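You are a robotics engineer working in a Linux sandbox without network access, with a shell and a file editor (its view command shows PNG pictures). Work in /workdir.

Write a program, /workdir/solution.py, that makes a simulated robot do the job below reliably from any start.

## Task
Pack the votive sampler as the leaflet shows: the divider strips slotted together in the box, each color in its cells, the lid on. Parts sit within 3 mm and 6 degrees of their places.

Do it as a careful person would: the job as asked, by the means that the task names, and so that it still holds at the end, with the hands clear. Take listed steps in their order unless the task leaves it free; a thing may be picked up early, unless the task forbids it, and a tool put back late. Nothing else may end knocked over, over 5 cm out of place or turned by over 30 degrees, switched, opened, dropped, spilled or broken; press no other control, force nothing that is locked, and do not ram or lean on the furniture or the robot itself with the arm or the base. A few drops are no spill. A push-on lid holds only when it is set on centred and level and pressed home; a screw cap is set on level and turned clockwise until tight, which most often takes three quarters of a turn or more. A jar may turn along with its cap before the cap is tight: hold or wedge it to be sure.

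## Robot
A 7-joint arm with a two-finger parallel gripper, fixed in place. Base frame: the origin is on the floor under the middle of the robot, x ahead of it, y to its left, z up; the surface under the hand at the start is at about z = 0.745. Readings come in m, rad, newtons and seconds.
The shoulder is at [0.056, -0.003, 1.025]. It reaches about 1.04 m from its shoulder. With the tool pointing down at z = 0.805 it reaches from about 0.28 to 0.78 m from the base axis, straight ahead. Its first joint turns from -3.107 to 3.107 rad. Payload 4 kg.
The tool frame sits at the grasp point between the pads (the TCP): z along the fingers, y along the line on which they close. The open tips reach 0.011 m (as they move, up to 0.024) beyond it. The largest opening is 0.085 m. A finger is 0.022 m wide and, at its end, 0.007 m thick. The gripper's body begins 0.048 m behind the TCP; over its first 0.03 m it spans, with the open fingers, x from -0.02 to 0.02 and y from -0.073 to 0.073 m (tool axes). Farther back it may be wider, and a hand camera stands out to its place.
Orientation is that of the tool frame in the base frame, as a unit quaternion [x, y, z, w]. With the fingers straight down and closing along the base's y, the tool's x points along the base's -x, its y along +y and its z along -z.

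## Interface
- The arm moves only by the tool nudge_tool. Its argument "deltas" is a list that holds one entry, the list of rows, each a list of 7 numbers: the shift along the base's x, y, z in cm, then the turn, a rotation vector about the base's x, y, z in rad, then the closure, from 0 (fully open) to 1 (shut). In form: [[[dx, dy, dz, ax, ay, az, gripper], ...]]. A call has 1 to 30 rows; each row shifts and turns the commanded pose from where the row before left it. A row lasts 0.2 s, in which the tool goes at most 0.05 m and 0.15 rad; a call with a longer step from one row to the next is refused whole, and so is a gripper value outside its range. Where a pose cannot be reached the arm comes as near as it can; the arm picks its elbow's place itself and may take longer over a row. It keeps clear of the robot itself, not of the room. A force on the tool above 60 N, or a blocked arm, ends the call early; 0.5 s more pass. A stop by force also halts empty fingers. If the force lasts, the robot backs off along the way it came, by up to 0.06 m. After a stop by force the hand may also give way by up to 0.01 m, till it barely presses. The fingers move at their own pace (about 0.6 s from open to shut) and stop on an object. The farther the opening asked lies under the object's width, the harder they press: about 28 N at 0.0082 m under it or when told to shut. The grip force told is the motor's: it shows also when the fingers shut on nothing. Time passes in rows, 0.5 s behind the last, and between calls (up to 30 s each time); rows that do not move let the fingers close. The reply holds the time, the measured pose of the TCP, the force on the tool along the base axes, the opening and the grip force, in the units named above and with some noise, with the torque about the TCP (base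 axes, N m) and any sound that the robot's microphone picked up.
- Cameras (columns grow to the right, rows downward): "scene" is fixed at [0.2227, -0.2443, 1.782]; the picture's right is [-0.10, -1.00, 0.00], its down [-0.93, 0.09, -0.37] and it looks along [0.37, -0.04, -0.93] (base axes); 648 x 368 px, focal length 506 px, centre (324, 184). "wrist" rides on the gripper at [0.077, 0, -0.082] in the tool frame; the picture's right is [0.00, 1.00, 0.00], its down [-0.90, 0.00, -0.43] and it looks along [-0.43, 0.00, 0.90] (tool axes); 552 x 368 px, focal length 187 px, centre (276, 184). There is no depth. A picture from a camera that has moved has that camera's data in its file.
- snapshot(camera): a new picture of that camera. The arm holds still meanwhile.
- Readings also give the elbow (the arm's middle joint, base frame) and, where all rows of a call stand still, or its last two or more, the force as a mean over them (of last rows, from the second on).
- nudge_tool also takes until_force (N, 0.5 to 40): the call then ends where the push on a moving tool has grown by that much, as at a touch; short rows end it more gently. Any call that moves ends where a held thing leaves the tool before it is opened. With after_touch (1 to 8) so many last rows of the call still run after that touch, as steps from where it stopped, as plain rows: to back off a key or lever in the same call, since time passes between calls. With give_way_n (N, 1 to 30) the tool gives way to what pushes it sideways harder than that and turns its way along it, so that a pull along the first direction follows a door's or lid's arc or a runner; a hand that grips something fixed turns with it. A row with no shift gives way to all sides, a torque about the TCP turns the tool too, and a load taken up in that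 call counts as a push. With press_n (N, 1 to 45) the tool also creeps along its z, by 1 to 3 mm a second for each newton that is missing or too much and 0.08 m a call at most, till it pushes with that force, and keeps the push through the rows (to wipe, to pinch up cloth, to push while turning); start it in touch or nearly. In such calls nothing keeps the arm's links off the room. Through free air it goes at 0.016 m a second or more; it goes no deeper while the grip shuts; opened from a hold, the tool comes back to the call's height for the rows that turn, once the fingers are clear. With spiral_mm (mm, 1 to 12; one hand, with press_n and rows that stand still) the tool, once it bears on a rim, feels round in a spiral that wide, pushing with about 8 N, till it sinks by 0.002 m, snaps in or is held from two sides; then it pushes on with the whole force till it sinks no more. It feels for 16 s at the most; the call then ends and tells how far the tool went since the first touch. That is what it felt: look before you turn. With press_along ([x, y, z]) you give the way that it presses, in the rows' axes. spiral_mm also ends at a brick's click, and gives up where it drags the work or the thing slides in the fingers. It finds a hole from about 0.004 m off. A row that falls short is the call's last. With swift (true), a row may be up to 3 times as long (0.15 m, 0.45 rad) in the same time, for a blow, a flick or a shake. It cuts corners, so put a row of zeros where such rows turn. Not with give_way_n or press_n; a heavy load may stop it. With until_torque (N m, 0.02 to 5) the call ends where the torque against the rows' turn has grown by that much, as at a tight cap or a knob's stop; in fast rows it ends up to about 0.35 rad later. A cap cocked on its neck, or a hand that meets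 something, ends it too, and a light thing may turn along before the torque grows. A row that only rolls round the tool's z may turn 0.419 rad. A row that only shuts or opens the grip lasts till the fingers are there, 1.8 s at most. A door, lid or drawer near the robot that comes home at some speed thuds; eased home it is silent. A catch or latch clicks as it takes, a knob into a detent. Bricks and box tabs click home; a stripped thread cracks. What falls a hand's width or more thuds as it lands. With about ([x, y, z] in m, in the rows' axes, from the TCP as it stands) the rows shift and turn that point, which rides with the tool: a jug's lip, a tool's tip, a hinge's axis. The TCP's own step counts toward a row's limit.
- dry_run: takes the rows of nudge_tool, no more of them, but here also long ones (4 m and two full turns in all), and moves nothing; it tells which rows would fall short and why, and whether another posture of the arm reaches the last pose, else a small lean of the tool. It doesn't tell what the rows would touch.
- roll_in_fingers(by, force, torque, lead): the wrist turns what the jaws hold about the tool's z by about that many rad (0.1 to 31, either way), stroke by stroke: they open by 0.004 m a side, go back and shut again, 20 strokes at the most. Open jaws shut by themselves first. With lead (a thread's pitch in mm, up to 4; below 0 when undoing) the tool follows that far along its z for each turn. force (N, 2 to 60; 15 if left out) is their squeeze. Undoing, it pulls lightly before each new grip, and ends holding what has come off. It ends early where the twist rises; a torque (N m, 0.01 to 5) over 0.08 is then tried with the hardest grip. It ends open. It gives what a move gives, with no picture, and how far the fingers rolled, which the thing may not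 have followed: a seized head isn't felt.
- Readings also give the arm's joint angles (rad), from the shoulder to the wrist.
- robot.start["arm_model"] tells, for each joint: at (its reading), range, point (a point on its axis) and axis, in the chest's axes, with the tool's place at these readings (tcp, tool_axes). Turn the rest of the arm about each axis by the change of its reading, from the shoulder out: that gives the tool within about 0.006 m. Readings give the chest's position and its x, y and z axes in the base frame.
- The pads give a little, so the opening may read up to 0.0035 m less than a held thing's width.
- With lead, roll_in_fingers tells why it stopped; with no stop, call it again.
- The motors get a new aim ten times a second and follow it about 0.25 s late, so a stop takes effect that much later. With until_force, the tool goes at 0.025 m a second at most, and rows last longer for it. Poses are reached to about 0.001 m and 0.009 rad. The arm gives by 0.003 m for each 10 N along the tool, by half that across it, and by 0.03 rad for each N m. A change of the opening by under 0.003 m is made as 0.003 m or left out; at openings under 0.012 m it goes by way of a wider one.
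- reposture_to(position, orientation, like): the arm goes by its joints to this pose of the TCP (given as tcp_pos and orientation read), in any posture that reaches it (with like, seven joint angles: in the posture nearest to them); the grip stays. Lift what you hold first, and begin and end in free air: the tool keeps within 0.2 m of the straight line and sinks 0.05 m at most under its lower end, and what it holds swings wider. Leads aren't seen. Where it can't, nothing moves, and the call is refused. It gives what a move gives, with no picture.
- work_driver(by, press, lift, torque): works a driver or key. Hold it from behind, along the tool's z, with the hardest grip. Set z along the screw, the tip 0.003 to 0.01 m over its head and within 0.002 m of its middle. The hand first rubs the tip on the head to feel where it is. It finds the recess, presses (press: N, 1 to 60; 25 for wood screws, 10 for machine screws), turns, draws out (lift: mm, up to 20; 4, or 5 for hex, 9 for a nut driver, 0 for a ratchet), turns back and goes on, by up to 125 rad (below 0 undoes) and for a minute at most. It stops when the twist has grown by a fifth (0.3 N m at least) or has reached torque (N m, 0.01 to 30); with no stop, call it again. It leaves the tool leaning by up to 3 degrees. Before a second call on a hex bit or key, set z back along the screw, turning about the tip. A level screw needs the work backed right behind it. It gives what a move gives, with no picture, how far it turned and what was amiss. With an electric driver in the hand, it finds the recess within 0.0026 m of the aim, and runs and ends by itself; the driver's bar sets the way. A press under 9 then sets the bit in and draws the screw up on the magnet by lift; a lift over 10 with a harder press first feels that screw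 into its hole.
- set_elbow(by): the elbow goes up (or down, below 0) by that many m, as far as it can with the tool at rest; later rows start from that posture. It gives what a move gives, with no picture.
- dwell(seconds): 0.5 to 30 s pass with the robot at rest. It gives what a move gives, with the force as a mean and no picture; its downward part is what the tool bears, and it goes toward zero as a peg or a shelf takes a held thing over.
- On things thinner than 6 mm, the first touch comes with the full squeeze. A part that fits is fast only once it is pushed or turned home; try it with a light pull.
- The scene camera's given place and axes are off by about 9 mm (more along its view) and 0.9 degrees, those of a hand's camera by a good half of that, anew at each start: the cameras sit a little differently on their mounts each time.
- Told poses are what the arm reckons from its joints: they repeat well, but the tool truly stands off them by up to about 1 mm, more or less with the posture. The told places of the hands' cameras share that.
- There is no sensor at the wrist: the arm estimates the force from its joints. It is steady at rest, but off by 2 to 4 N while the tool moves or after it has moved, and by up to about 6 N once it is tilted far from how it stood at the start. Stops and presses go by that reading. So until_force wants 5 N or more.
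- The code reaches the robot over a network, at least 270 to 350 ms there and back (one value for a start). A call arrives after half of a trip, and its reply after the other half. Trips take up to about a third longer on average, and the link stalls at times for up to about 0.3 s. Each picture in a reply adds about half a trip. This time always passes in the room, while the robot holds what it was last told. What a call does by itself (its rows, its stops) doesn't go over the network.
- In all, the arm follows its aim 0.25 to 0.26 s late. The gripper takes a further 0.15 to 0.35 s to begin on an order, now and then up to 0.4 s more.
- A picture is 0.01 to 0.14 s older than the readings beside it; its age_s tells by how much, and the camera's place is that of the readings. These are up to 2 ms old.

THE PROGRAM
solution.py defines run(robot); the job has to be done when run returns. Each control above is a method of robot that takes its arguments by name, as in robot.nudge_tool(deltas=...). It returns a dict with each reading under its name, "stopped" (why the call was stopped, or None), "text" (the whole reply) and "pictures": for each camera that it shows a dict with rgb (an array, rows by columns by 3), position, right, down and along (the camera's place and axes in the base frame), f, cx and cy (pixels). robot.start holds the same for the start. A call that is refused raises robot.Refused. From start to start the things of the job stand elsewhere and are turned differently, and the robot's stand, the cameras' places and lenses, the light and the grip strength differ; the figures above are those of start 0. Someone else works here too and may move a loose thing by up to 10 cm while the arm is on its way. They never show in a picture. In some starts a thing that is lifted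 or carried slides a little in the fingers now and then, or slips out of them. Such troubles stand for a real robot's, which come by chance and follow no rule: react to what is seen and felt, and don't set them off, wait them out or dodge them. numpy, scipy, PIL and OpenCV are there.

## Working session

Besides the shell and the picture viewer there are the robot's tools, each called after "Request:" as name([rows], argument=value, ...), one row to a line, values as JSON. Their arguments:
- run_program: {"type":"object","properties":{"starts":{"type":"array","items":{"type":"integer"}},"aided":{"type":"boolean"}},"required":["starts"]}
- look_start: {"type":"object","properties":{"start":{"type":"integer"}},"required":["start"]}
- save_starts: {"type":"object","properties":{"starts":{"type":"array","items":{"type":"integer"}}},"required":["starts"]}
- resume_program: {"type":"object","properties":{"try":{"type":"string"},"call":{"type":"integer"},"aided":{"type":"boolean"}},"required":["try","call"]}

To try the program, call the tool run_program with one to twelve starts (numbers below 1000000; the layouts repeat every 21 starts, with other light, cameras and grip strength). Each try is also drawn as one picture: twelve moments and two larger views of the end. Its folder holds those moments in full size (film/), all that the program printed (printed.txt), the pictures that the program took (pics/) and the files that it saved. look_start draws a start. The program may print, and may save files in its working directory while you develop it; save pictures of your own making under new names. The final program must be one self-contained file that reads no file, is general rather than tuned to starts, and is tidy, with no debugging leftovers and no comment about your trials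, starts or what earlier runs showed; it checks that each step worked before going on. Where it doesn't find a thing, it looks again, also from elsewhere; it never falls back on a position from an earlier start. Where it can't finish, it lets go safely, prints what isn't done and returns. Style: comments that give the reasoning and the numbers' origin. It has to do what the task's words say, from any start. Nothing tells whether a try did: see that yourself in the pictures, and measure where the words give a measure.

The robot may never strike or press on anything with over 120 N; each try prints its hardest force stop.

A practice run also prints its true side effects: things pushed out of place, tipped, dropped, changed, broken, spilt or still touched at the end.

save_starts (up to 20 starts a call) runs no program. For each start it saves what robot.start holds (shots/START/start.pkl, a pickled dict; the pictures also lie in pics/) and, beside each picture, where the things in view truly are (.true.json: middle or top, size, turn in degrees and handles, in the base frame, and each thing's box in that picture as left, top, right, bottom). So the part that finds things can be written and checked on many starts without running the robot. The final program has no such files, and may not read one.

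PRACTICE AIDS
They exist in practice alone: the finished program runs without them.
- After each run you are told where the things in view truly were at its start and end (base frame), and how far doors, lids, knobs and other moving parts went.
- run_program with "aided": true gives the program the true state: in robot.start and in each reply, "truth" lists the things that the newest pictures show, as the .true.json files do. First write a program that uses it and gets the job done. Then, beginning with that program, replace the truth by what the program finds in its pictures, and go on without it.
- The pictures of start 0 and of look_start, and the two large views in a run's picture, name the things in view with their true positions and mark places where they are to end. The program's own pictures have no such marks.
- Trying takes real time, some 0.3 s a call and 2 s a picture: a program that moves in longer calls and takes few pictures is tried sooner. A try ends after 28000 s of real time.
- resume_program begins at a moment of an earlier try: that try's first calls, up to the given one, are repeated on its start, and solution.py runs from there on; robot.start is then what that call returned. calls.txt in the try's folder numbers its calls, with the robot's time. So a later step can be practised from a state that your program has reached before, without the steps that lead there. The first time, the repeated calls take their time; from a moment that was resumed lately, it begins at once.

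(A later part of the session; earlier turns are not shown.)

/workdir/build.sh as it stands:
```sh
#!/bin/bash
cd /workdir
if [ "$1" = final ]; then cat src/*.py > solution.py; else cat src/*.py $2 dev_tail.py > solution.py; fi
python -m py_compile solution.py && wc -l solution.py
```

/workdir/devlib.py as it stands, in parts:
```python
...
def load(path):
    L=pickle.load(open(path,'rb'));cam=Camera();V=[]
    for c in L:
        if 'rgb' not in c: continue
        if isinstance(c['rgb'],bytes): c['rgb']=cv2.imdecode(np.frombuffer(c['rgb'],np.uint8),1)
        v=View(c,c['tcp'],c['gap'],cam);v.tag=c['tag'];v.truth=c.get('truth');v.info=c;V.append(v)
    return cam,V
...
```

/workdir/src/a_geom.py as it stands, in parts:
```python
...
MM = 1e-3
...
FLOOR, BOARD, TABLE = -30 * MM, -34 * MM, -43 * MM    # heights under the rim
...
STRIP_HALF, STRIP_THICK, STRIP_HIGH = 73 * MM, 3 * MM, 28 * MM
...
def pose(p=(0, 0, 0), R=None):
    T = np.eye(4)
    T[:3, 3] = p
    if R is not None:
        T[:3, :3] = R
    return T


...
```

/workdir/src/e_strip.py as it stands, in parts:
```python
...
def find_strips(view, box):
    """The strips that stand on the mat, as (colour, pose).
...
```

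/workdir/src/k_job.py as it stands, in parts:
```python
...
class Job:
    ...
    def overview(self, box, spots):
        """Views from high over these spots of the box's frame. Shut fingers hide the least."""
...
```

Request:
run_program(starts=[212,213,214,215,216,217], aided=false)

```text
start 212: the program ran to its end; ended at 729 s after 411 calls; force stops 0; side effects: none; picture: runs/037_start212/film.png
truly, at the start (base frame, m): brown divider strip middle [0.665, -0.278, 0.768], turned 0.0 degrees; white divider strip middle [0.665, -0.311, 0.768], turned 0.0 degrees; brown divider strip middle [0.665, -0.344, 0.768], turned 0.0 degrees; white divider strip middle [0.665, -0.377, 0.768], turned 0.0 degrees; pink votive middle [0.447, -0.04, 0.77], turned -55.0 degrees; pink votive middle [0.66, 0.023, 0.779], turned -63.0 degrees; pink votive middle [0.612, 0.097, 0.779], turned -146.0 degrees; green votive middle [0.665, 0.194, 0.779], turned 174.0 degrees; green votive middle [0.74, -0.025, 0.779], turned -90.0 degrees; green votive middle [0.809, 0.169, 0.779], turned -34.0 degrees; purple votive middle [0.6, 0.213, 0.779], turned -2.0 degrees; purple votive middle [0.777, -0.12, 0.779], turned 36.0 degrees; purple votive middle [0.74, 0.05, 0.779], turned -90.0 degrees; window lid middle [0.619, -0.513, 0.794], turned -126.0 degrees
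truly, at the end (base frame, m): brown divider strip middle [0.656, -0.162, 0.772], turned 90.0 degrees; white divider strip middle [0.631, -0.136, 0.772], turned -1.0 degrees; brown divider strip middle [0.606, -0.161, 0.772], turned 90.0 degrees; white divider strip middle [0.631, -0.186, 0.772], turned 0.0 degrees; pink votive middle [0.582, -0.211, 0.783], turned -93.0 degrees; pink votive middle [0.682, -0.112, 0.783], turned -103.0 degrees; pink votive middle [0.633, -0.161, 0.783], turned 160.0 degrees; green votive middle [0.582, -0.111, 0.783], turned 114.0 degrees; green votive middle [0.632, -0.212, 0.783], turned -133.0 degrees; green votive middle [0.682, -0.161, 0.783], turned -97.0 degrees; purple votive middle [0.582, -0.161, 0.783], turned -70.0 degrees; purple votive middle [0.682, -0.211, 0.783], turned 0.0 degrees; purple votive middle [0.631, -0.112, 0.783], turned -135.0 degrees; window lid middle [0.632, -0.161, 0.798], turned -90.0 degrees; sampler box middle [0.631, -0.161, 0.771], turned -90.0 degrees; sampler packing board middle [0.675, -0.16, 0.754], turned -90.0 degrees
The sampler is packed.

start 213: the program ran to its end; ended at 742 s after 425 calls; force stops 0; side effects: none; picture: runs/037_start213/film.png
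truly, at the start (base frame, m): brown divider strip middle [0.665, -0.328, 0.768], turned 0.0 degrees; white divider strip middle [0.665, -0.361, 0.768], turned 0.0 degrees; brown divider strip middle [0.665, -0.394, 0.768], turned 0.0 degrees; white divider strip middle [0.665, -0.427, 0.768], turned 0.0 degrees; pink votive middle [0.43, 0.007, 0.77], turned 179.0 degrees; pink votive middle [0.656, -0.068, 0.779], turned 106.0 degrees; pink votive middle [0.499, 0.021, 0.77], turned 150.0 degrees; green votive middle [0.451, -0.231, 0.77], turned 97.0 degrees; green votive middle [0.74, -0.075, 0.779], turned -90.0 degrees; green votive middle [0.719, 0.09, 0.779], turned 87.0 degrees; purple votive middle [0.598, 0.103, 0.779], turned 33.0 degrees; purple votive middle [0.768, -0.006, 0.779], turned 91.0 degrees; purple votive middle [0.765, -0.174, 0.779], turned 74.0 degrees; window lid middle [0.663, -0.627, 0.794], turned -159.0 degrees; sampler box middle [0.63, -0.21, 0.771], turned -90.0 degrees; sampler packing board middle [0.675, -0.21, 0.754], turned -90.0 degrees
truly, at the end (base frame, m): brown divider strip middle [0.656, -0.211, 0.772], turned 90.0 degrees; white divider strip middle [0.631, -0.186, 0.772], turned 0.0 degrees; brown divider strip middle [0.606, -0.211, 0.772], turned 90.0 degrees; white divider strip middle [0.631, -0.236, 0.772], turned 0.0 degrees; pink votive middle [0.582, -0.261, 0.783], turned 133.0 degrees; pink votive middle [0.681, -0.161, 0.783], turned 75.0 degrees; pink votive middle [0.632, -0.211, 0.783], turned 103.0 degrees; green votive middle [0.581, -0.162, 0.783], turned 90.0 degrees; green votive middle [0.682, -0.21, 0.783], turned -127.0 degrees; green votive middle [0.632, -0.261, 0.783], turned 36.0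 degrees; purple votive middle [0.582, -0.211, 0.783], turned -20.0 degrees; purple votive middle [0.632, -0.161, 0.783], turned 53.0 degrees; purple votive middle [0.682, -0.261, 0.783], turned 43.0 degrees; window lid middle [0.632, -0.211, 0.798], turned -179.0 degrees; sampler box middle [0.631, -0.211, 0.771], turned -90.0 degrees; sampler packing board middle [0.675, -0.21, 0.754], turned -90.0 degrees
The sampler is packed.

start 214: the program ran to its end; ended at 755 s after 420 calls; force stops 0; side effects: none; picture: runs/037_start214/film.png
truly, at the start (base frame, m): brown divider strip middle [0.615, -0.278, 0.768], turned 0.0 degrees; white divider strip middle [0.615, -0.311, 0.768], turned 0.0 degrees; brown divider strip middle [0.615, -0.344, 0.768], turned 0.0 degrees; white divider strip middle [0.615, -0.377, 0.768], turned 0.0 degrees; pink votive middle [0.385, -0.008, 0.77], turned 171.0 degrees; pink votive middle [0.615, 0.05, 0.779], turned -90.0 degrees; pink votive middle [0.543, 0.067, 0.779], turned -176.0 degrees; green votive middle [0.533, 0.172, 0.779], turned -110.0 degrees; green votive middle [0.696, 0.016, 0.779], turned 36.0 degrees; green votive middle [0.716, 0.127, 0.779], turned -27.0 degrees; purple votive middle [0.537, -0.013, 0.779], turned 129.0 degrees; purple votive middle [0.615, -0.025, 0.779], turned -90.0 degrees; purple votive middle [0.728, -0.141, 0.779], turned 89.0 degrees; window lid middle [0.55, -0.545, 0.793], turned -107.0 degrees; sampler box middle [0.58, -0.16, 0.771], turned -90.0 degrees; sampler packing board middle [0.625, -0.16, 0.754], turned -90.0 degrees
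truly, at the end (base frame, m): brown divider strip middle [0.605, -0.159, 0.772], turned 90.0 degrees; white divider strip middle [0.58, -0.134, 0.772], turned 0.0 degrees; brown divider strip middle [0.555, -0.159, 0.772], turned 90.0 degrees; white divider strip middle [0.58, -0.184, 0.772], turned 0.0 degrees; pink votive middle [0.531, -0.21, 0.783], turned 126.0 degrees; pink votive middle [0.63, -0.109, 0.783], turned -136.0 degrees; pink votive middle [0.58, -0.16, 0.783], turned 129.0 degrees; green votive middle [0.531, -0.11, 0.783], turned -163.0 degrees; green votive middle [0.58, -0.21, 0.783], turned -11.0 degrees; green votive middle [0.631, -0.159, 0.783], turned -84.0 degrees; purple votive middle [0.531, -0.159, 0.783], turned 87.0 degrees; purple votive middle [0.581, -0.11, 0.783], turned -126.0 degrees; purple votive middle [0.63, -0.21, 0.783], turned 54.0 degrees; window lid middle [0.581, -0.16, 0.798], turned 0.0 degrees; sampler box middle [0.58, -0.159, 0.771], turned -90.0 degrees; sampler packing board middle [0.625, -0.16, 0.754], turned -90.0 degrees
The sampler is packed.

start 215: the program ran to its end; ended at 945 s after 525 calls; force stops 0; side effects: none; picture: runs/037_start215/film.png
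truly, at the start (base frame, m): brown divider strip middle [0.615, -0.228, 0.768], turned 0.0 degrees; white divider strip middle [0.615, -0.261, 0.768], turned 0.0 degrees; brown divider strip middle [0.615, -0.294, 0.768], turned 0.0 degrees; white divider strip middle [0.615, -0.327, 0.768], turned 0.0 degrees; pink votive middle [0.607, 0.261, 0.779], turned 83.0 degrees; pink votive middle [0.67, 0.017, 0.779], turned -86.0 degrees; pink votive middle [0.521, 0.188, 0.779], turned -112.0 degrees; green votive middle [0.462, 0.111, 0.773], turned -28.0 degrees; green votive middle [0.604, 0.037, 0.779], turned -8.0 degrees; green votive middle [0.762, 0.235, 0.779], turned -121.0 degrees; purple votive middle [0.548, 0.113, 0.779], turned -98.0 degrees; purple votive middle [0.705, -0.045, 0.779], turned -176.0 degrees; purple votive middle [0.712, 0.098, 0.779], turned 71.0 degrees; window lid middle [0.546, -0.487, 0.794], turned -115.0 degrees
truly, at the end (base frame, m): brown divider strip middle [0.604, -0.111, 0.772], turned 90.0 degrees; white divider strip middle [0.58, -0.086, 0.772], turned 0.0 degrees; brown divider strip middle [0.554, -0.111, 0.772], turned 90.0 degrees; white divider strip middle [0.579, -0.136, 0.772], turned 0.0 degrees; pink votive middle [0.58, -0.111, 0.783], turned 13.0 degrees; pink votive middle [0.63, -0.061, 0.783], turned -125.0 degrees; pink votive middle [0.53, -0.161, 0.783], turned -179.0 degrees; green votive middle [0.531, -0.062, 0.783], turned -83.0 degrees; green votive middle [0.58, -0.162, 0.783], turned -54.0 degrees; green votive middle [0.63, -0.111, 0.783], turned 177.0 degrees; purple votive middle [0.53, -0.111, 0.783], turned -156.0 degrees; purple votive middle [0.58, -0.062, 0.783], turned 149.0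 degrees; purple votive middle [0.63, -0.161, 0.783], turned 17.0 degrees; window lid middle [0.58, -0.112, 0.798], turned -90.0 degrees; sampler box middle [0.58, -0.111, 0.771], turned -90.0 degrees; sampler packing board middle [0.625, -0.11, 0.754], turned -90.0 degrees
The sampler is packed.

start 216: the program ran to its end; ended at 734 s after 374 calls; force stops 0; side effects: none; picture: runs/037_start216/film.png
truly, at the start (base frame, m): brown divider strip middle [0.615, -0.328, 0.768], turned 0.0 degrees; white divider strip middle [0.615, -0.361, 0.768], turned 0.0 degrees; brown divider strip middle [0.615, -0.394, 0.768], turned 0.0 degrees; white divider strip middle [0.615, -0.427, 0.768], turned 0.0 degrees; pink votive middle [0.427, -0.058, 0.765], turned -89.0 degrees; pink votive middle [0.615, 0.0, 0.779], turned -90.0 degrees; pink votive middle [0.635, 0.155, 0.779], turned -117.0 degrees; green votive middle [0.504, 0.148, 0.779], turned -164.0 degrees; green votive middle [0.708, -0.195, 0.779], turned 130.0 degrees; green votive middle [0.722, 0.109, 0.779], turned -95.0 degrees; purple votive middle [0.546, -0.029, 0.779], turned 75.0 degrees; purple votive middle [0.615, -0.075, 0.779], turned -90.0 degrees; purple votive middle [0.73, -0.057, 0.779], turned -55.0 degrees; window lid middle [0.527, -0.549, 0.794], turned 11.0 degrees; sampler box middle [0.58, -0.21, 0.771], turned -90.0 degrees
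truly, at the end (base frame, m): brown divider strip middle [0.605, -0.211, 0.772], turned 90.0 degrees; white divider strip middle [0.615, -0.361, 0.768], turned 0.0 degrees; brown divider strip middle [0.616, -0.37, 0.768], turned 0.0 degrees; white divider strip middle [0.615, -0.427, 0.768], turned 0.0 degrees; pink votive middle [0.427, -0.058, 0.765], turned -89.0 degrees; pink votive middle [0.615, 0.0, 0.779], turned -90.0 degrees; pink votive middle [0.635, 0.155, 0.779], turned -117.0 degrees; green votive middle [0.504, 0.148, 0.779], turned -164.0 degrees; green votive middle [0.708, -0.195, 0.779], turned 130.0 degrees; green votive middle [0.722, 0.109, 0.779], turned -95.0 degrees; purple votive middle [0.546, -0.029, 0.779], turned 75.0 degrees; purple votive middle [0.615, -0.075, 0.779], turned -90.0 degrees; purple votive middle [0.73, -0.057, 0.779], turned -55.0 degrees; window lid middle [0.527, -0.549, 0.794], turned 11.0 degrees; sampler box middle [0.58, -0.21, 0.771], turned -90.0 degrees; sampler packing board middle [0.625, -0.21, 0.754], turned -90.0 degrees
Not done, as the fingers met something: 3 strips, 9 votives and the lid are not in their places.

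start 217: the program ran to its end; ended at 759 s after 439 calls; force stops 0; side effects: none; picture: runs/037_start217/film.png
truly, at the start (base frame, m): brown divider strip middle [0.615, -0.328, 0.768], turned 0.0 degrees; white divider strip middle [0.615, -0.361, 0.768], turned 0.0 degrees; brown divider strip middle [0.615, -0.394, 0.768], turned 0.0 degrees; white divider strip middle [0.615, -0.427, 0.768], turned 0.0 degrees; pink votive middle [0.54, -0.075, 0.779], turned -90.0 degrees; pink votive middle [0.737, -0.085, 0.779], turned -32.0 degrees; pink votive middle [0.378, -0.072, 0.77], turned -126.0 degrees; green votive middle [0.506, 0.131, 0.779], turned 92.0 degrees; green votive middle [0.711, -0.254, 0.779], turned -23.0 degrees; green votive middle [0.653, 0.162, 0.779], turned -163.0 degrees; purple votive middle [0.422, -0.199, 0.77], turned 4.0 degrees; purple votive middle [0.633, -0.078, 0.779], turned 77.0 degrees; purple votive middle [0.654, 0.004, 0.779], turned -113.0 degrees; window lid middle [0.593, -0.571, 0.794], turned 104.0 degrees; sampler box middle [0.58, -0.21, 0.771], turned -90.0 degrees; sampler packing board middle [0.625, -0.21, 0.754], turned -90.0 degrees
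truly, at the end (base frame, m): brown divider strip middle [0.605, -0.21, 0.772], turned 90.0 degrees; white divider strip middle [0.58, -0.185, 0.772], turned 0.0 degrees; brown divider strip middle [0.555, -0.21, 0.772], turned 90.0 degrees; white divider strip middle [0.58, -0.235, 0.772], turned 0.0 degrees; pink votive middle [0.581, -0.211, 0.783], turned -126.0 degrees; pink votive middle [0.631, -0.161, 0.783], turned -64.0 degrees; pink votive middle [0.531, -0.26, 0.783], turned -171.0 degrees; green votive middle [0.53, -0.161, 0.783], turned 38.0 degrees; green votive middle [0.63, -0.211, 0.783], turned -47.0 degrees; green votive middle [0.581, -0.261, 0.783], turned 140.0 degrees; purple votive middle [0.531, -0.211, 0.783], turned -13.0 degrees; purple votive middle [0.582, -0.161, 0.783], turned 44.0 degrees; purple votive middle [0.631, -0.26, 0.783], turned -160.0 degrees; window lid middle [0.58, -0.21, 0.798], turned 90.0 degrees; sampler box middle [0.581, -0.21, 0.771], turned -90.0 degrees; sampler packing board middle [0.625, -0.21, 0.754], turned -90.0 degrees
The sampler is packed.
```

View /workdir/runs/037_start216/film.png

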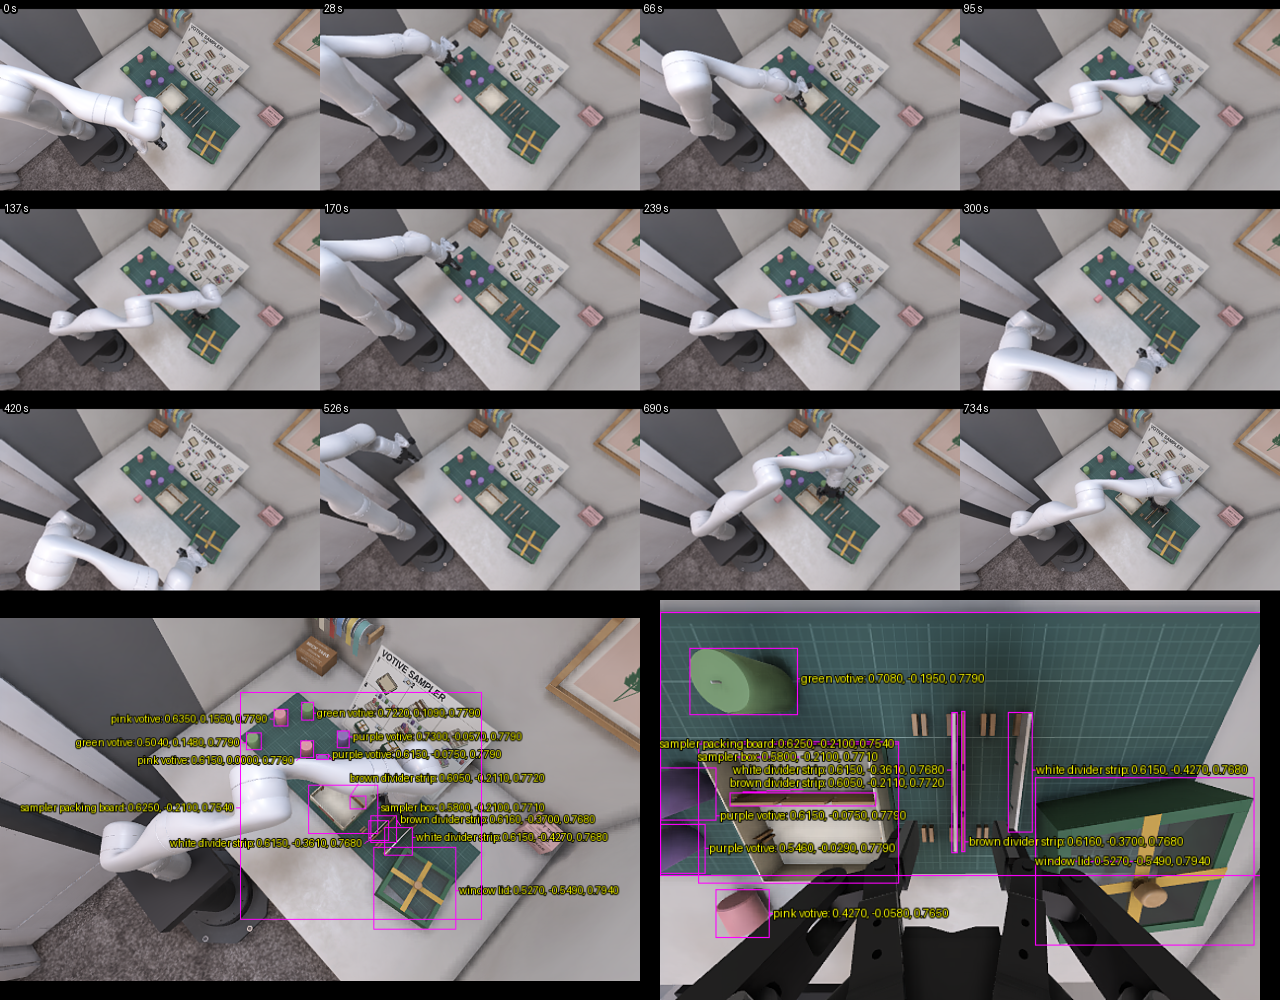

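```bash
cd /workdir && ls runs/037_start216 runs/037_start216/pics | head -30; sed -n 52,150p runs/037_start216/calls.txt | cut -c1-200
```

```text
runs/037_start216:
calls.txt
film
film.png
pics
printed.txt
solution.py

runs/037_start216/pics:
000_scene.json
000_scene.png
000_wrist.json
000_wrist.png
005_wrist.json
005_wrist.png
009_wrist.json
009_wrist.png
012_wrist.json
012_wrist.png
015_wrist.json
015_wrist.png
020_wrist.json
020_wrist.png
023_wrist.json
023_wrist.png
027_wrist.json
027_wrist.png
029_wrist.json
029_wrist.png
033_wrist.json
52 114.9 s nudge_tool
53 121.2 s nudge_tool
54 122.3 s nudge_tool
55 123.3 s nudge_tool
56 123.8 s snapshot
57 125.3 s nudge_tool
58 127.9 s set_elbow
59 131.2 s nudge_tool
60 131.7 s snapshot
61 134.4 s nudge_tool
62 136.7 s nudge_tool
63 137.8 s nudge_tool
64 139.0 s nudge_tool
65 141.3 s nudge_tool
66 143.0 s nudge_tool
67 144.3 s nudge_tool
68 146.4 s nudge_tool
69 148.2 s nudge_tool
70 149.9 s nudge_tool
71 151.6 s nudge_tool
72 152.7 s nudge_tool
73 154.6 s nudge_tool
74 156.9 s nudge_tool
75 157.4 s snapshot
76 160.6 s nudge_tool
77 161.0 s snapshot
78 166.0 s nudge_tool
79 167.0 s nudge_tool
80 167.4 s snapshot
81 170.1 s nudge_tool
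82 174.7 s nudge_tool
83 175.8 s nudge_tool
84 176.2 s snapshot
85 177.8 s nudge_tool
86 180.5 s nudge_tool
87 182.3 s nudge_tool
88 183.4 s nudge_tool
89 183.9 s snapshot
90 185.4 s nudge_tool
91 189.2 s nudge_tool
92 190.3 s nudge_tool
93 191.4 s nudge_tool
94 191.9 s snapshot
95 193.3 s nudge_tool
96 196.6 s nudge_tool
97 197.8 s nudge_tool
98 199.1 s nudge_tool
99 199.5 s snapshot
100 201.0 s nudge_tool
101 205.2 s nudge_tool
102 206.2 s nudge_tool
103 207.4 s nudge_tool
104 207.8 s snapshot
105 214.8 s nudge_tool
106 218.3 s nudge_tool
107 219.5 s nudge_tool
108 220.7 s nudge_tool
109 221.1 s snapshot
110 222.7 s nudge_tool
111 226.8 s nudge_tool
112 227.3 s snapshot
113 231.5 s nudge_tool
114 235.8 s nudge_tool
115 236.9 s nudge_tool
116 239.3 s nudge_tool
117 245.5 s nudge_tool
118 247.6 s nudge_tool
119 249.3 s nudge_tool
120 251.1 s nudge_tool
121 252.8 s nudge_tool
122 255.0 s nudge_tool
123 255.4 s snapshot
124 257.6 s set_elbow
125 261.1 s nudge_tool
126 261.6 s snapshot
127 266.6 s nudge_tool
128 267.7 s nudge_tool
129 268.8 s nudge_tool
130 269.2 s snapshot
131 271.5 s nudge_tool
132 272.6 s nudge_tool
133 273.7 s nudge_tool
134 274.2 s snapshot
135 277.8 s nudge_tool
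136 278.9 s nudge_tool
137 280.0 s nudge_tool
138 280.5 s snapshot
139 284.2 s nudge_tool
140 286.1 s nudge_tool
141 286.5 s snapshot
142 291.6 s nudge_tool
143 293.5 s nudge_tool
144 294.7 s nudge_tool
145 295.9 s nudge_tool
146 296.3 s snapshot
147 300.1 s nudge_tool
148 302.3 s nudge_tool
149 303.4 s nudge_tool
150 303.8 s snapshot
```

```bash
cd /workdir && python - <<'E'
import cv2,numpy as np
ims=[]
for n in (60,89,94,99,104,123):
    im=cv2.imread(f'runs/037_start216/pics/{n:03d}_wrist.png')
    im=cv2.resize(im[30:270,130:430],None,fx=2,fy=2,interpolation=cv2.INTER_CUBIC);cv2.putText(im,str(n),(5,25),0,.8,(0,255,255),2);ims.append(im)
cv2.imwrite('pics/a.png',np.vstack([np.hstack(ims[:3]),np.hstack(ims[3:])]))
E
```

```text
[ WARN:0@0.008] global loadsave.cpp:275 findDecoder imread_('runs/037_start216/pics/060_wrist.png'): can't open/read file: check file path/integrity
Traceback (most recent call last):
  File "<stdin>", line 5, in <module>
TypeError: 'NoneType' object is not subscriptable
```

View /workdir/pics/a.png

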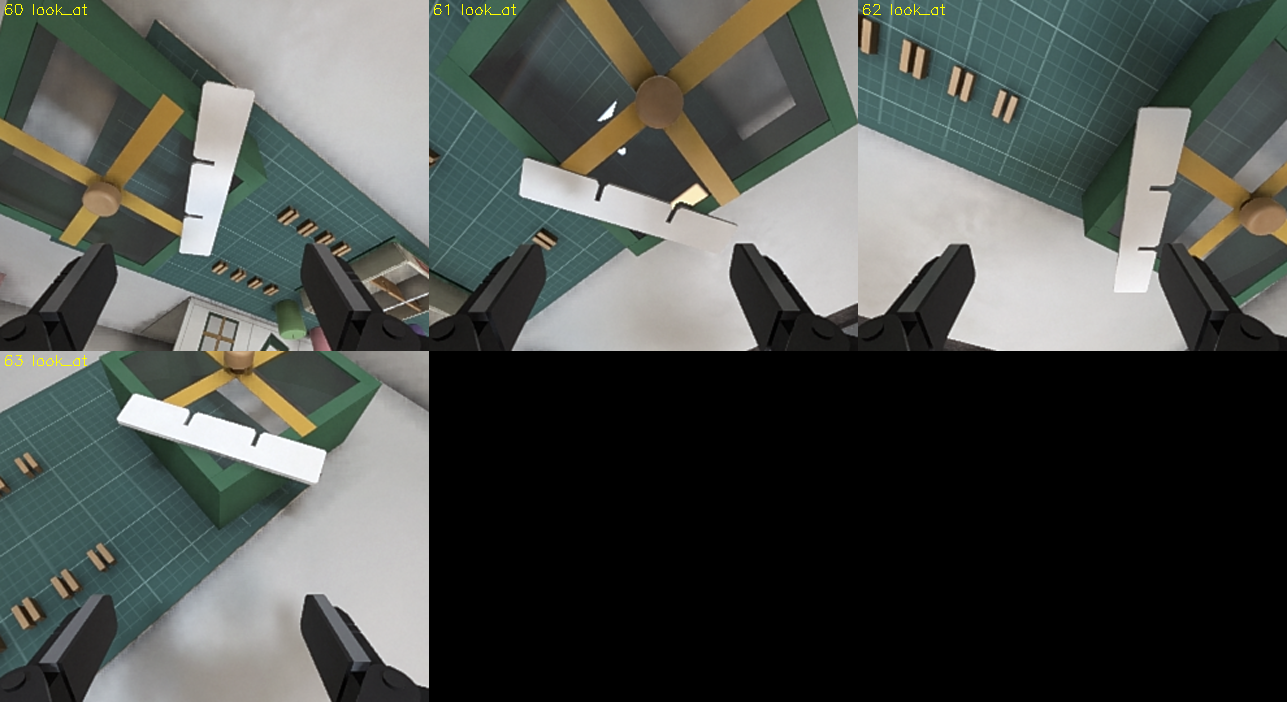

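```bash
cd /workdir && ls runs/037_start216/pics/*.png | xargs -n1 basename | cut -c1-3 | tr '\n' ' '; python - <<'E'
import cv2,numpy as np
ims=[]
for n in (61,90,95,100,105,124):
    im=cv2.imread(f'runs/037_start216/pics/{n:03d}_wrist.png')
    im=cv2.resize(im[60:260,170:390],None,fx=2,fy=2,interpolation=cv2.INTER_CUBIC);cv2.putText(im,str(n),(5,25),0,.8,(0,255,255),2);ims.append(im)
cv2.imwrite('pics/a.png',np.vstack([np.hstack(ims[:3]),np.hstack(ims[3:])]))
E
```

```text
000 000 005 009 012 015 020 023 027 029 033 037 045 062 074 079 097 099 103 108 114 120 125 131 137 141 154 157 162 166 170 174 179 184 189 195 199 202 207 210 215 218 230 235 240 242 244 247 249 253 255 258 263 268 271 276 282 287 300 304 306 310 313 316 318 322 325 329 333 338 341 344 349 352 366 370 372 376 378 380 383 386 388 393 397 400 404 409 412 415 [ WARN:0@0.006] global loadsave.cpp:275 findDecoder imread_('runs/037_start216/pics/061_wrist.png'): can't open/read file: check file path/integrity
Traceback (most recent call last):
  File "<stdin>", line 5, in <module>
TypeError: 'NoneType' object is not subscriptable
```

```bash
cd /workdir && grep snapshot runs/037_start216/calls.txt | head -30 | awk '{printf "%s ",$1}'; python - <<'E'
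import cv2,numpy as np
ims=[]
for n in (79,114,120,125,131,154):
    im=cv2.imread(f'runs/037_start216/pics/{n:03d}_wrist.png')
    im=cv2.resize(im[60:260,170:390],None,fx=2,fy=2,interpolation=cv2.INTER_CUBIC);cv2.putText(im,str(n),(5,25),0,.8,(0,255,255),2);ims.append(im)
cv2.imwrite('pics/a.png',np.vstack([np.hstack(ims[:3]),np.hstack(ims[3:])]))
E
```

```text
4 7 9 11 15 17 20 22 25 28 34 47 56 60 75 77 80 84 89 94 99 104 109 112 123 126 130 134 138 141 
```

View /workdir/pics/a.png

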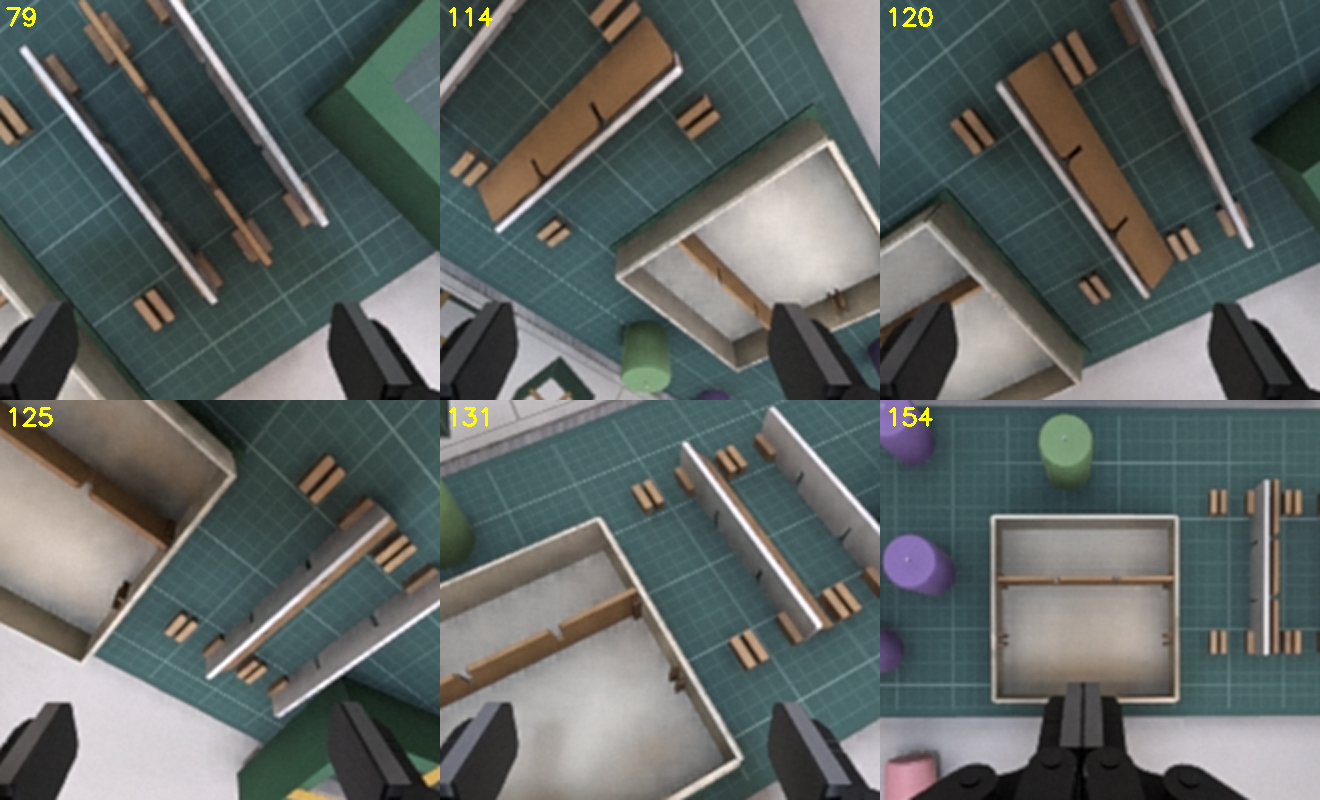

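```bash
cd /workdir && cp solution.py final_v8.py && ./build.sh dev && cat lg.sh at.sh ff.sh
```

```text
1970 solution.py
#!/bin/bash
# compact log: lg.sh RUN [from] [to]
grep -n -v -E '^\s*(move|#[0-9]+ nudge)' /workdir/runs/$1*/dev.log | sed -E 's/: +/: /' | awk -F: -v a=${2:-0} -v b=${3:-99999} '$1>=a && $1<=b' | cut -c1-170
#!/bin/bash
# at.sh RUN call before after
f=$(ls /workdir/runs/$1*/dev.log | head -1); n=$(grep -n "#$2 " $f | head -1 | cut -d: -f1)
sed -n "$((n-$3)),$((n+$4))p" $f | sed -E 's/^ +//; s/ M \[.*\] gap/ gap/; s/ t=[0-9.]+//; s/nudge //; s/STOP.*/STOP/' | grep -v '^move' | cut -c1-${W:-160}
#!/bin/bash
for r in /workdir/runs/$1_*; do echo ${r##*/}; grep -E "FF|> (move_strip|push)|^ *! (move|push)|DROP" $r/dev.log | sed -E 's/^ +//; s/\.[0-9]([ |\]])/\1/g' | cut -c1-130 | head -${2:-24}; done
```

Request:
run_program(starts=[216], aided=true)

```text
start 216: the program ran to its end; ended at 899 s after 486 calls; force stops 0; side effects: none; picture: runs/038_start216/film.png
truly, at the start (base frame, m): brown divider strip middle [0.615, -0.328, 0.768], turned 0.0 degrees; white divider strip middle [0.615, -0.361, 0.768], turned 0.0 degrees; brown divider strip middle [0.615, -0.394, 0.768], turned 0.0 degrees; white divider strip middle [0.615, -0.427, 0.768], turned 0.0 degrees; pink votive middle [0.427, -0.058, 0.765], turned -89.0 degrees; pink votive middle [0.615, 0.0, 0.779], turned -90.0 degrees; pink votive middle [0.635, 0.155, 0.779], turned -117.0 degrees; green votive middle [0.504, 0.148, 0.779], turned -164.0 degrees; green votive middle [0.708, -0.195, 0.779], turned 130.0 degrees; green votive middle [0.722, 0.109, 0.779], turned -95.0 degrees; purple votive middle [0.546, -0.029, 0.779], turned 75.0 degrees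; purple votive middle [0.615, -0.075, 0.779], turned -90.0 degrees; purple votive middle [0.73, -0.057, 0.779], turned -55.0 degrees; window lid middle [0.527, -0.549, 0.794], turned 11.0 degrees; sampler box middle [0.58, -0.21, 0.771], turned -90.0 degrees
truly, at the end (base frame, m): brown divider strip middle [0.604, -0.21, 0.772], turned 90.0 degrees; white divider strip middle [0.579, -0.185, 0.772], turned 0.0 degrees; brown divider strip middle [0.554, -0.21, 0.772], turned 90.0 degrees; white divider strip middle [0.579, -0.235, 0.772], turned 0.0 degrees; pink votive middle [0.531, -0.261, 0.783], turned 17.0 degrees; pink votive middle [0.579, -0.211, 0.783], turned -135.0 degrees; pink votive middle [0.63, -0.161, 0.783], turned -172.0 degrees; green votive middle [0.529, -0.162, 0.783], turned 138.0 degrees; green votive middle [0.63, -0.211, 0.783], turned 107.0 degrees; green votive middle [0.58, -0.261, 0.783], turned -149.0 degrees; purple votive middle [0.53, -0.21, 0.783], turned 34.0 degrees; purple votive middle [0.58, -0.161, 0.783], turned -121.0 degrees; purple votive middle [0.631, -0.261, 0.783], turned -95.0 degrees; window lid middle [0.579, -0.211, 0.798], turned 0.0 degrees; sampler box middle [0.579, -0.21, 0.771], turned -90.0 degrees; sampler packing board middle [0.625, -0.21, 0.754], turned -90.0 degrees
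fill 166 the votive was moved
The sampler is packed.
```

```bash
cd /workdir && cat dev_rack.py; echo ----; cat dev_flat.py; echo ----; cat dbuild.sh; cat > dev_res.py <<'E'
_st=Job.start
def _start(s,again):
    s.astray=np.array([0.615,-0.39,0.78])
    _st(s,again);sc=s.scene;sc.seated=1
    a=s.astray;s.astray=None;sc.strips=[]
    for view in s.overview(sc.box,[(-0.06,-0.3)]):
        sc.strips=[x for x in find_strips(view,sc.box) if x[0]=='white']
    sc.strips=[('white',sc.box@pose([0.035,y,BOARD+STRIP_HIGH])) for y in(-.151,-.217)]
    sc.rack=[("brown",sc.box@pose([0.035+x,y,BOARD+4*MM]),np.array([10,7,4])*MM) for y in(-.118,-.151,-.184,-.217) for x in(-.06,.06)]
    s.astray=a
Job.start=_start
_fl=Job.fill
def _fill(s,c): s.closed=True
Job.fill=_fill
E
./build.sh dev dev_res.py
```

```text
def _fill(s,cell):s.closed=True
Job.fill=_fill
_ts=Job.take_strip
def _ts1(s,strip):
    held=_ts(s,strip);k=s.scene.seated;s._done=getattr(s,'_done',set())
    if k in _CASES and k not in s._done:
        s._done.add(k);x,y,z,roll=_CASES[k];a=s.arm
        T=s.scene.box@pose(np.array([x,y,z])*MM,turn('x',roll))@pose(-STRIP_MIDDLE)
        a.move(shifted(a.aim,.03*UP));a.move(shifted(T,.03*UP)@inv(held),speed=.05);a.move(T@inv(held),speed=.05,touch=8)
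        a.grip(.012);a.grip(0);_w('DROP');s.check_hold();s.unload();raise Retry('dev')
    return held
_ts1.__name__='take_strip';Job.take_strip=_ts1
_CASES={0:(35,-124.5,-9,17),1:(35,-140,-4,-15),2:(30,-100,-8,15)}
----

def _fill(s,cell):s.closed=True
Job.fill=_fill
_ts=Job.take_strip
def _ts1(s,strip):
    held=_ts(s,strip);k=s.scene.seated;s._done=getattr(s,'_done',set())
    if k in _CASES and k not in s._done:
        s._done.add(k);x,y,z,yaw,roll=_CASES[k];a=s.arm
        T=s.scene.box@pose(np.array([x,y,z])*MM,turn('ZX',[yaw,roll]))@pose(-STRIP_MIDDLE)
        s.travel(shifted(T,.04*UP)@inv(held));a.move(T@inv(held),speed=.05,touch=8)
        a.grip(.03);s.unload();s.lift(.04);_w('DROP');raise Retry('dev')
    return held
_ts1.__name__='take_strip';Job.take_strip=_ts1
_CASES={0:(0,0,-8,45,25),3:(30,-200,-8,90,-25)}
----
#!/bin/bash
# dbuild.sh PS PV PL MAX SEED [extra]
cd /workdir; (cat src/*.py; echo "_PS,_PV,_PL,_MAX,_SEED=$1,$2,$3,$4,$5"; cat $6 dev_drop.py dev_tail.py) > solution.py; python -m py_compile solution.py && wc -l solution.py
1984 solution.py
```

Request:
resume_program(try="037_start216", call=75, aided=true)

```text
start 216: the program ran to its end; ended at 818 s after 337 calls; force stops 0; side effects: none; picture: runs/039_start216/film.png
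truly, at the start (base frame, m): brown divider strip middle [0.615, -0.328, 0.768], turned 0.0 degrees; white divider strip middle [0.615, -0.361, 0.768], turned 0.0 degrees; brown divider strip middle [0.615, -0.394, 0.768], turned 0.0 degrees; white divider strip middle [0.615, -0.427, 0.768], turned 0.0 degrees; pink votive middle [0.427, -0.058, 0.765], turned -89.0 degrees; pink votive middle [0.615, 0.0, 0.779], turned -90.0 degrees; pink votive middle [0.635, 0.155, 0.779], turned -117.0 degrees; green votive middle [0.504, 0.148, 0.779], turned -164.0 degrees; green votive middle [0.708, -0.195, 0.779], turned 130.0 degrees; green votive middle [0.722, 0.109, 0.779], turned -95.0 degrees; purple votive middle [0.546, -0.029, 0.779], turned 75.0 degrees; purple votive middle [0.615, -0.075, 0.779], turned -90.0 degrees; purple votive middle [0.73, -0.057, 0.779], turned -55.0 degrees; window lid middle [0.527, -0.549, 0.794], turned 11.0 degrees; sampler box middle [0.58, -0.21, 0.771], turned -90.0 degrees
truly, at the end (base frame, m): brown divider strip middle [0.605, -0.211, 0.772], turned 90.0 degrees; white divider strip middle [0.615, -0.36, 0.768], turned 0.0 degrees; brown divider strip middle [0.615, -0.373, 0.765], turned 0.0 degrees; white divider strip middle [0.615, -0.427, 0.768], turned 0.0 degrees; pink votive middle [0.615, 0.0, 0.779], turned -90.0 degrees; pink votive middle [0.635, 0.155, 0.779], turned -117.0 degrees; green votive middle [0.504, 0.148, 0.779], turned -164.0 degrees; green votive middle [0.708, -0.195, 0.779], turned 130.0 degrees; green votive middle [0.722, 0.109, 0.779], turned -95.0 degrees; purple votive middle [0.546, -0.029, 0.779], turned 75.0 degrees; purple votive middle [0.615, -0.075, 0.779], turned -90.0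 degrees; purple votive middle [0.73, -0.057, 0.779], turned -55.0 degrees; window lid middle [0.527, -0.549, 0.794], turned 11.0 degrees; sampler box middle [0.58, -0.21, 0.771], turned -90.0 degrees; sampler packing board middle [0.625, -0.21, 0.754], turned -90.0 degrees
recover_strip 56 the fallen strip cannot be reached
recover_strip 101 the fallen strip cannot be reached
recover_strip 162 the fallen strip cannot be reached
recover_strip 221 the fallen strip cannot be reached
recover_strip 280 the fallen strip cannot be reached
recover_strip 334 the fallen strip cannot be reached
Not done, as the fallen strip cannot be reached: 3 strips, 9 votives and the lid are not in their places.
```

```bash
cd /workdir && ./ff.sh 039 4; cat t58.py; grep -h "truly" /dev/null; python - <<'E'
import glob,json,collections
c=collections.Counter()
for f in glob.glob('shots/*/pics/*scene.true.json')+glob.glob('shots/*/*scene*.true.json'):
    d=json.load(open(f)); d=d if isinstance(d,list) else d.get('things',d)
    s=[t for t in d if 'brown div' in t['name']]
    if len(s)==2:
        k=[t for t in s][0]; key=[v for n,v in k.items() if n in('centre','middle')][0]
        c[(round(key[0]-.035,2),round(max([v for n,v in t.items() if n in('centre','middle')][0][1] for t in s)+.118,2))]+=1
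print(c)
E
```

```text
039_start216
FF v11 brown at [33, -164, -22] yaw 0 lean 41 | off [0, 0, 1] yaw 0 tilt 45
> push_strip  T[614.9 -364.2 776.4|0.0 0.1 -41.0]
! push_strip Retry('the fallen strip cannot be reached')
FF v21 brown at [35, -163, -22] yaw -0 lean 40 | off [0, 0, 1] yaw 0 tilt 45
from t52 import *
def layouts():
  seen=set()
  for f in sorted(glob.glob('shots/*/pics/*scene*.true.json')):
    d=json.load(open(f));d=d if isinstance(d,list) else d.get('things',d)
    if not any('sampler box' in t['name'] for t in d):continue
    sc=scene_of(d)
    if sc.lid is None or len(sc.strips)<4 or tuple(sc.lid[:2,3]) in seen:continue
    seen.add(tuple(sc.lid[:2,3]));yield d
L=list(layouts());print(len(L))
for d in L[int(sys.argv[1])::7]:
  print('box',scene_of(d).box[:2,3])
  for name,x,y,z,roll in (('chan',37,-91,-30,-80),('chan',10,-91,-30,-80),('lean1',27,-106,-25,60),('on1',35,-131,-24.5,90),('on1',20,-131,-24.5,90),('on1',35,-126,-24.5,90),('on2',35,-167,-24.5,90),('lean2',35,-135,-24,55),('lean3',36,-129,-25,-61)):
    sc=scene_of(d);sc.strips.sort(key=lambda s:-s[1][1,3])
    sc.strips=[s for s in sc.strips if apply(inv(sc.box),s[1][:3,3])[1]<(y-15)*MM][:3]
    strip=sc.box@pose(np.array([x,y,z])*MM,turn('x',roll))@pose(-STRIP_MIDDLE);sc.strips.append(('astray',strip))
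    t0=time.time();r='stand' if plan_stand(sc,strip) else 'overhang' if plan_overhang(sc,strip) else None
    if not r:
        p=plan_push(sc,strip);r='NONE' if p is None else 'push %s from %s'%(np.round(p[1]*1e3),np.round(apply(inv(sc.box),p[0][:3,3]-tip_reach(0)*UP)*1e3,1))
    print(' ',name,x,y,r,'%.1fs'%(time.time()-t0),flush=True)
Counter({(0.63, -0.16): 19, (0.58, -0.11): 19, (0.58, -0.21): 11, (0.58, -0.16): 8, (0.58, -0.26): 7, (0.63, -0.21): 4, (0.58, 0.09): 4, (0.63, -0.06): 4, (0.63, -0.11): 4})
```

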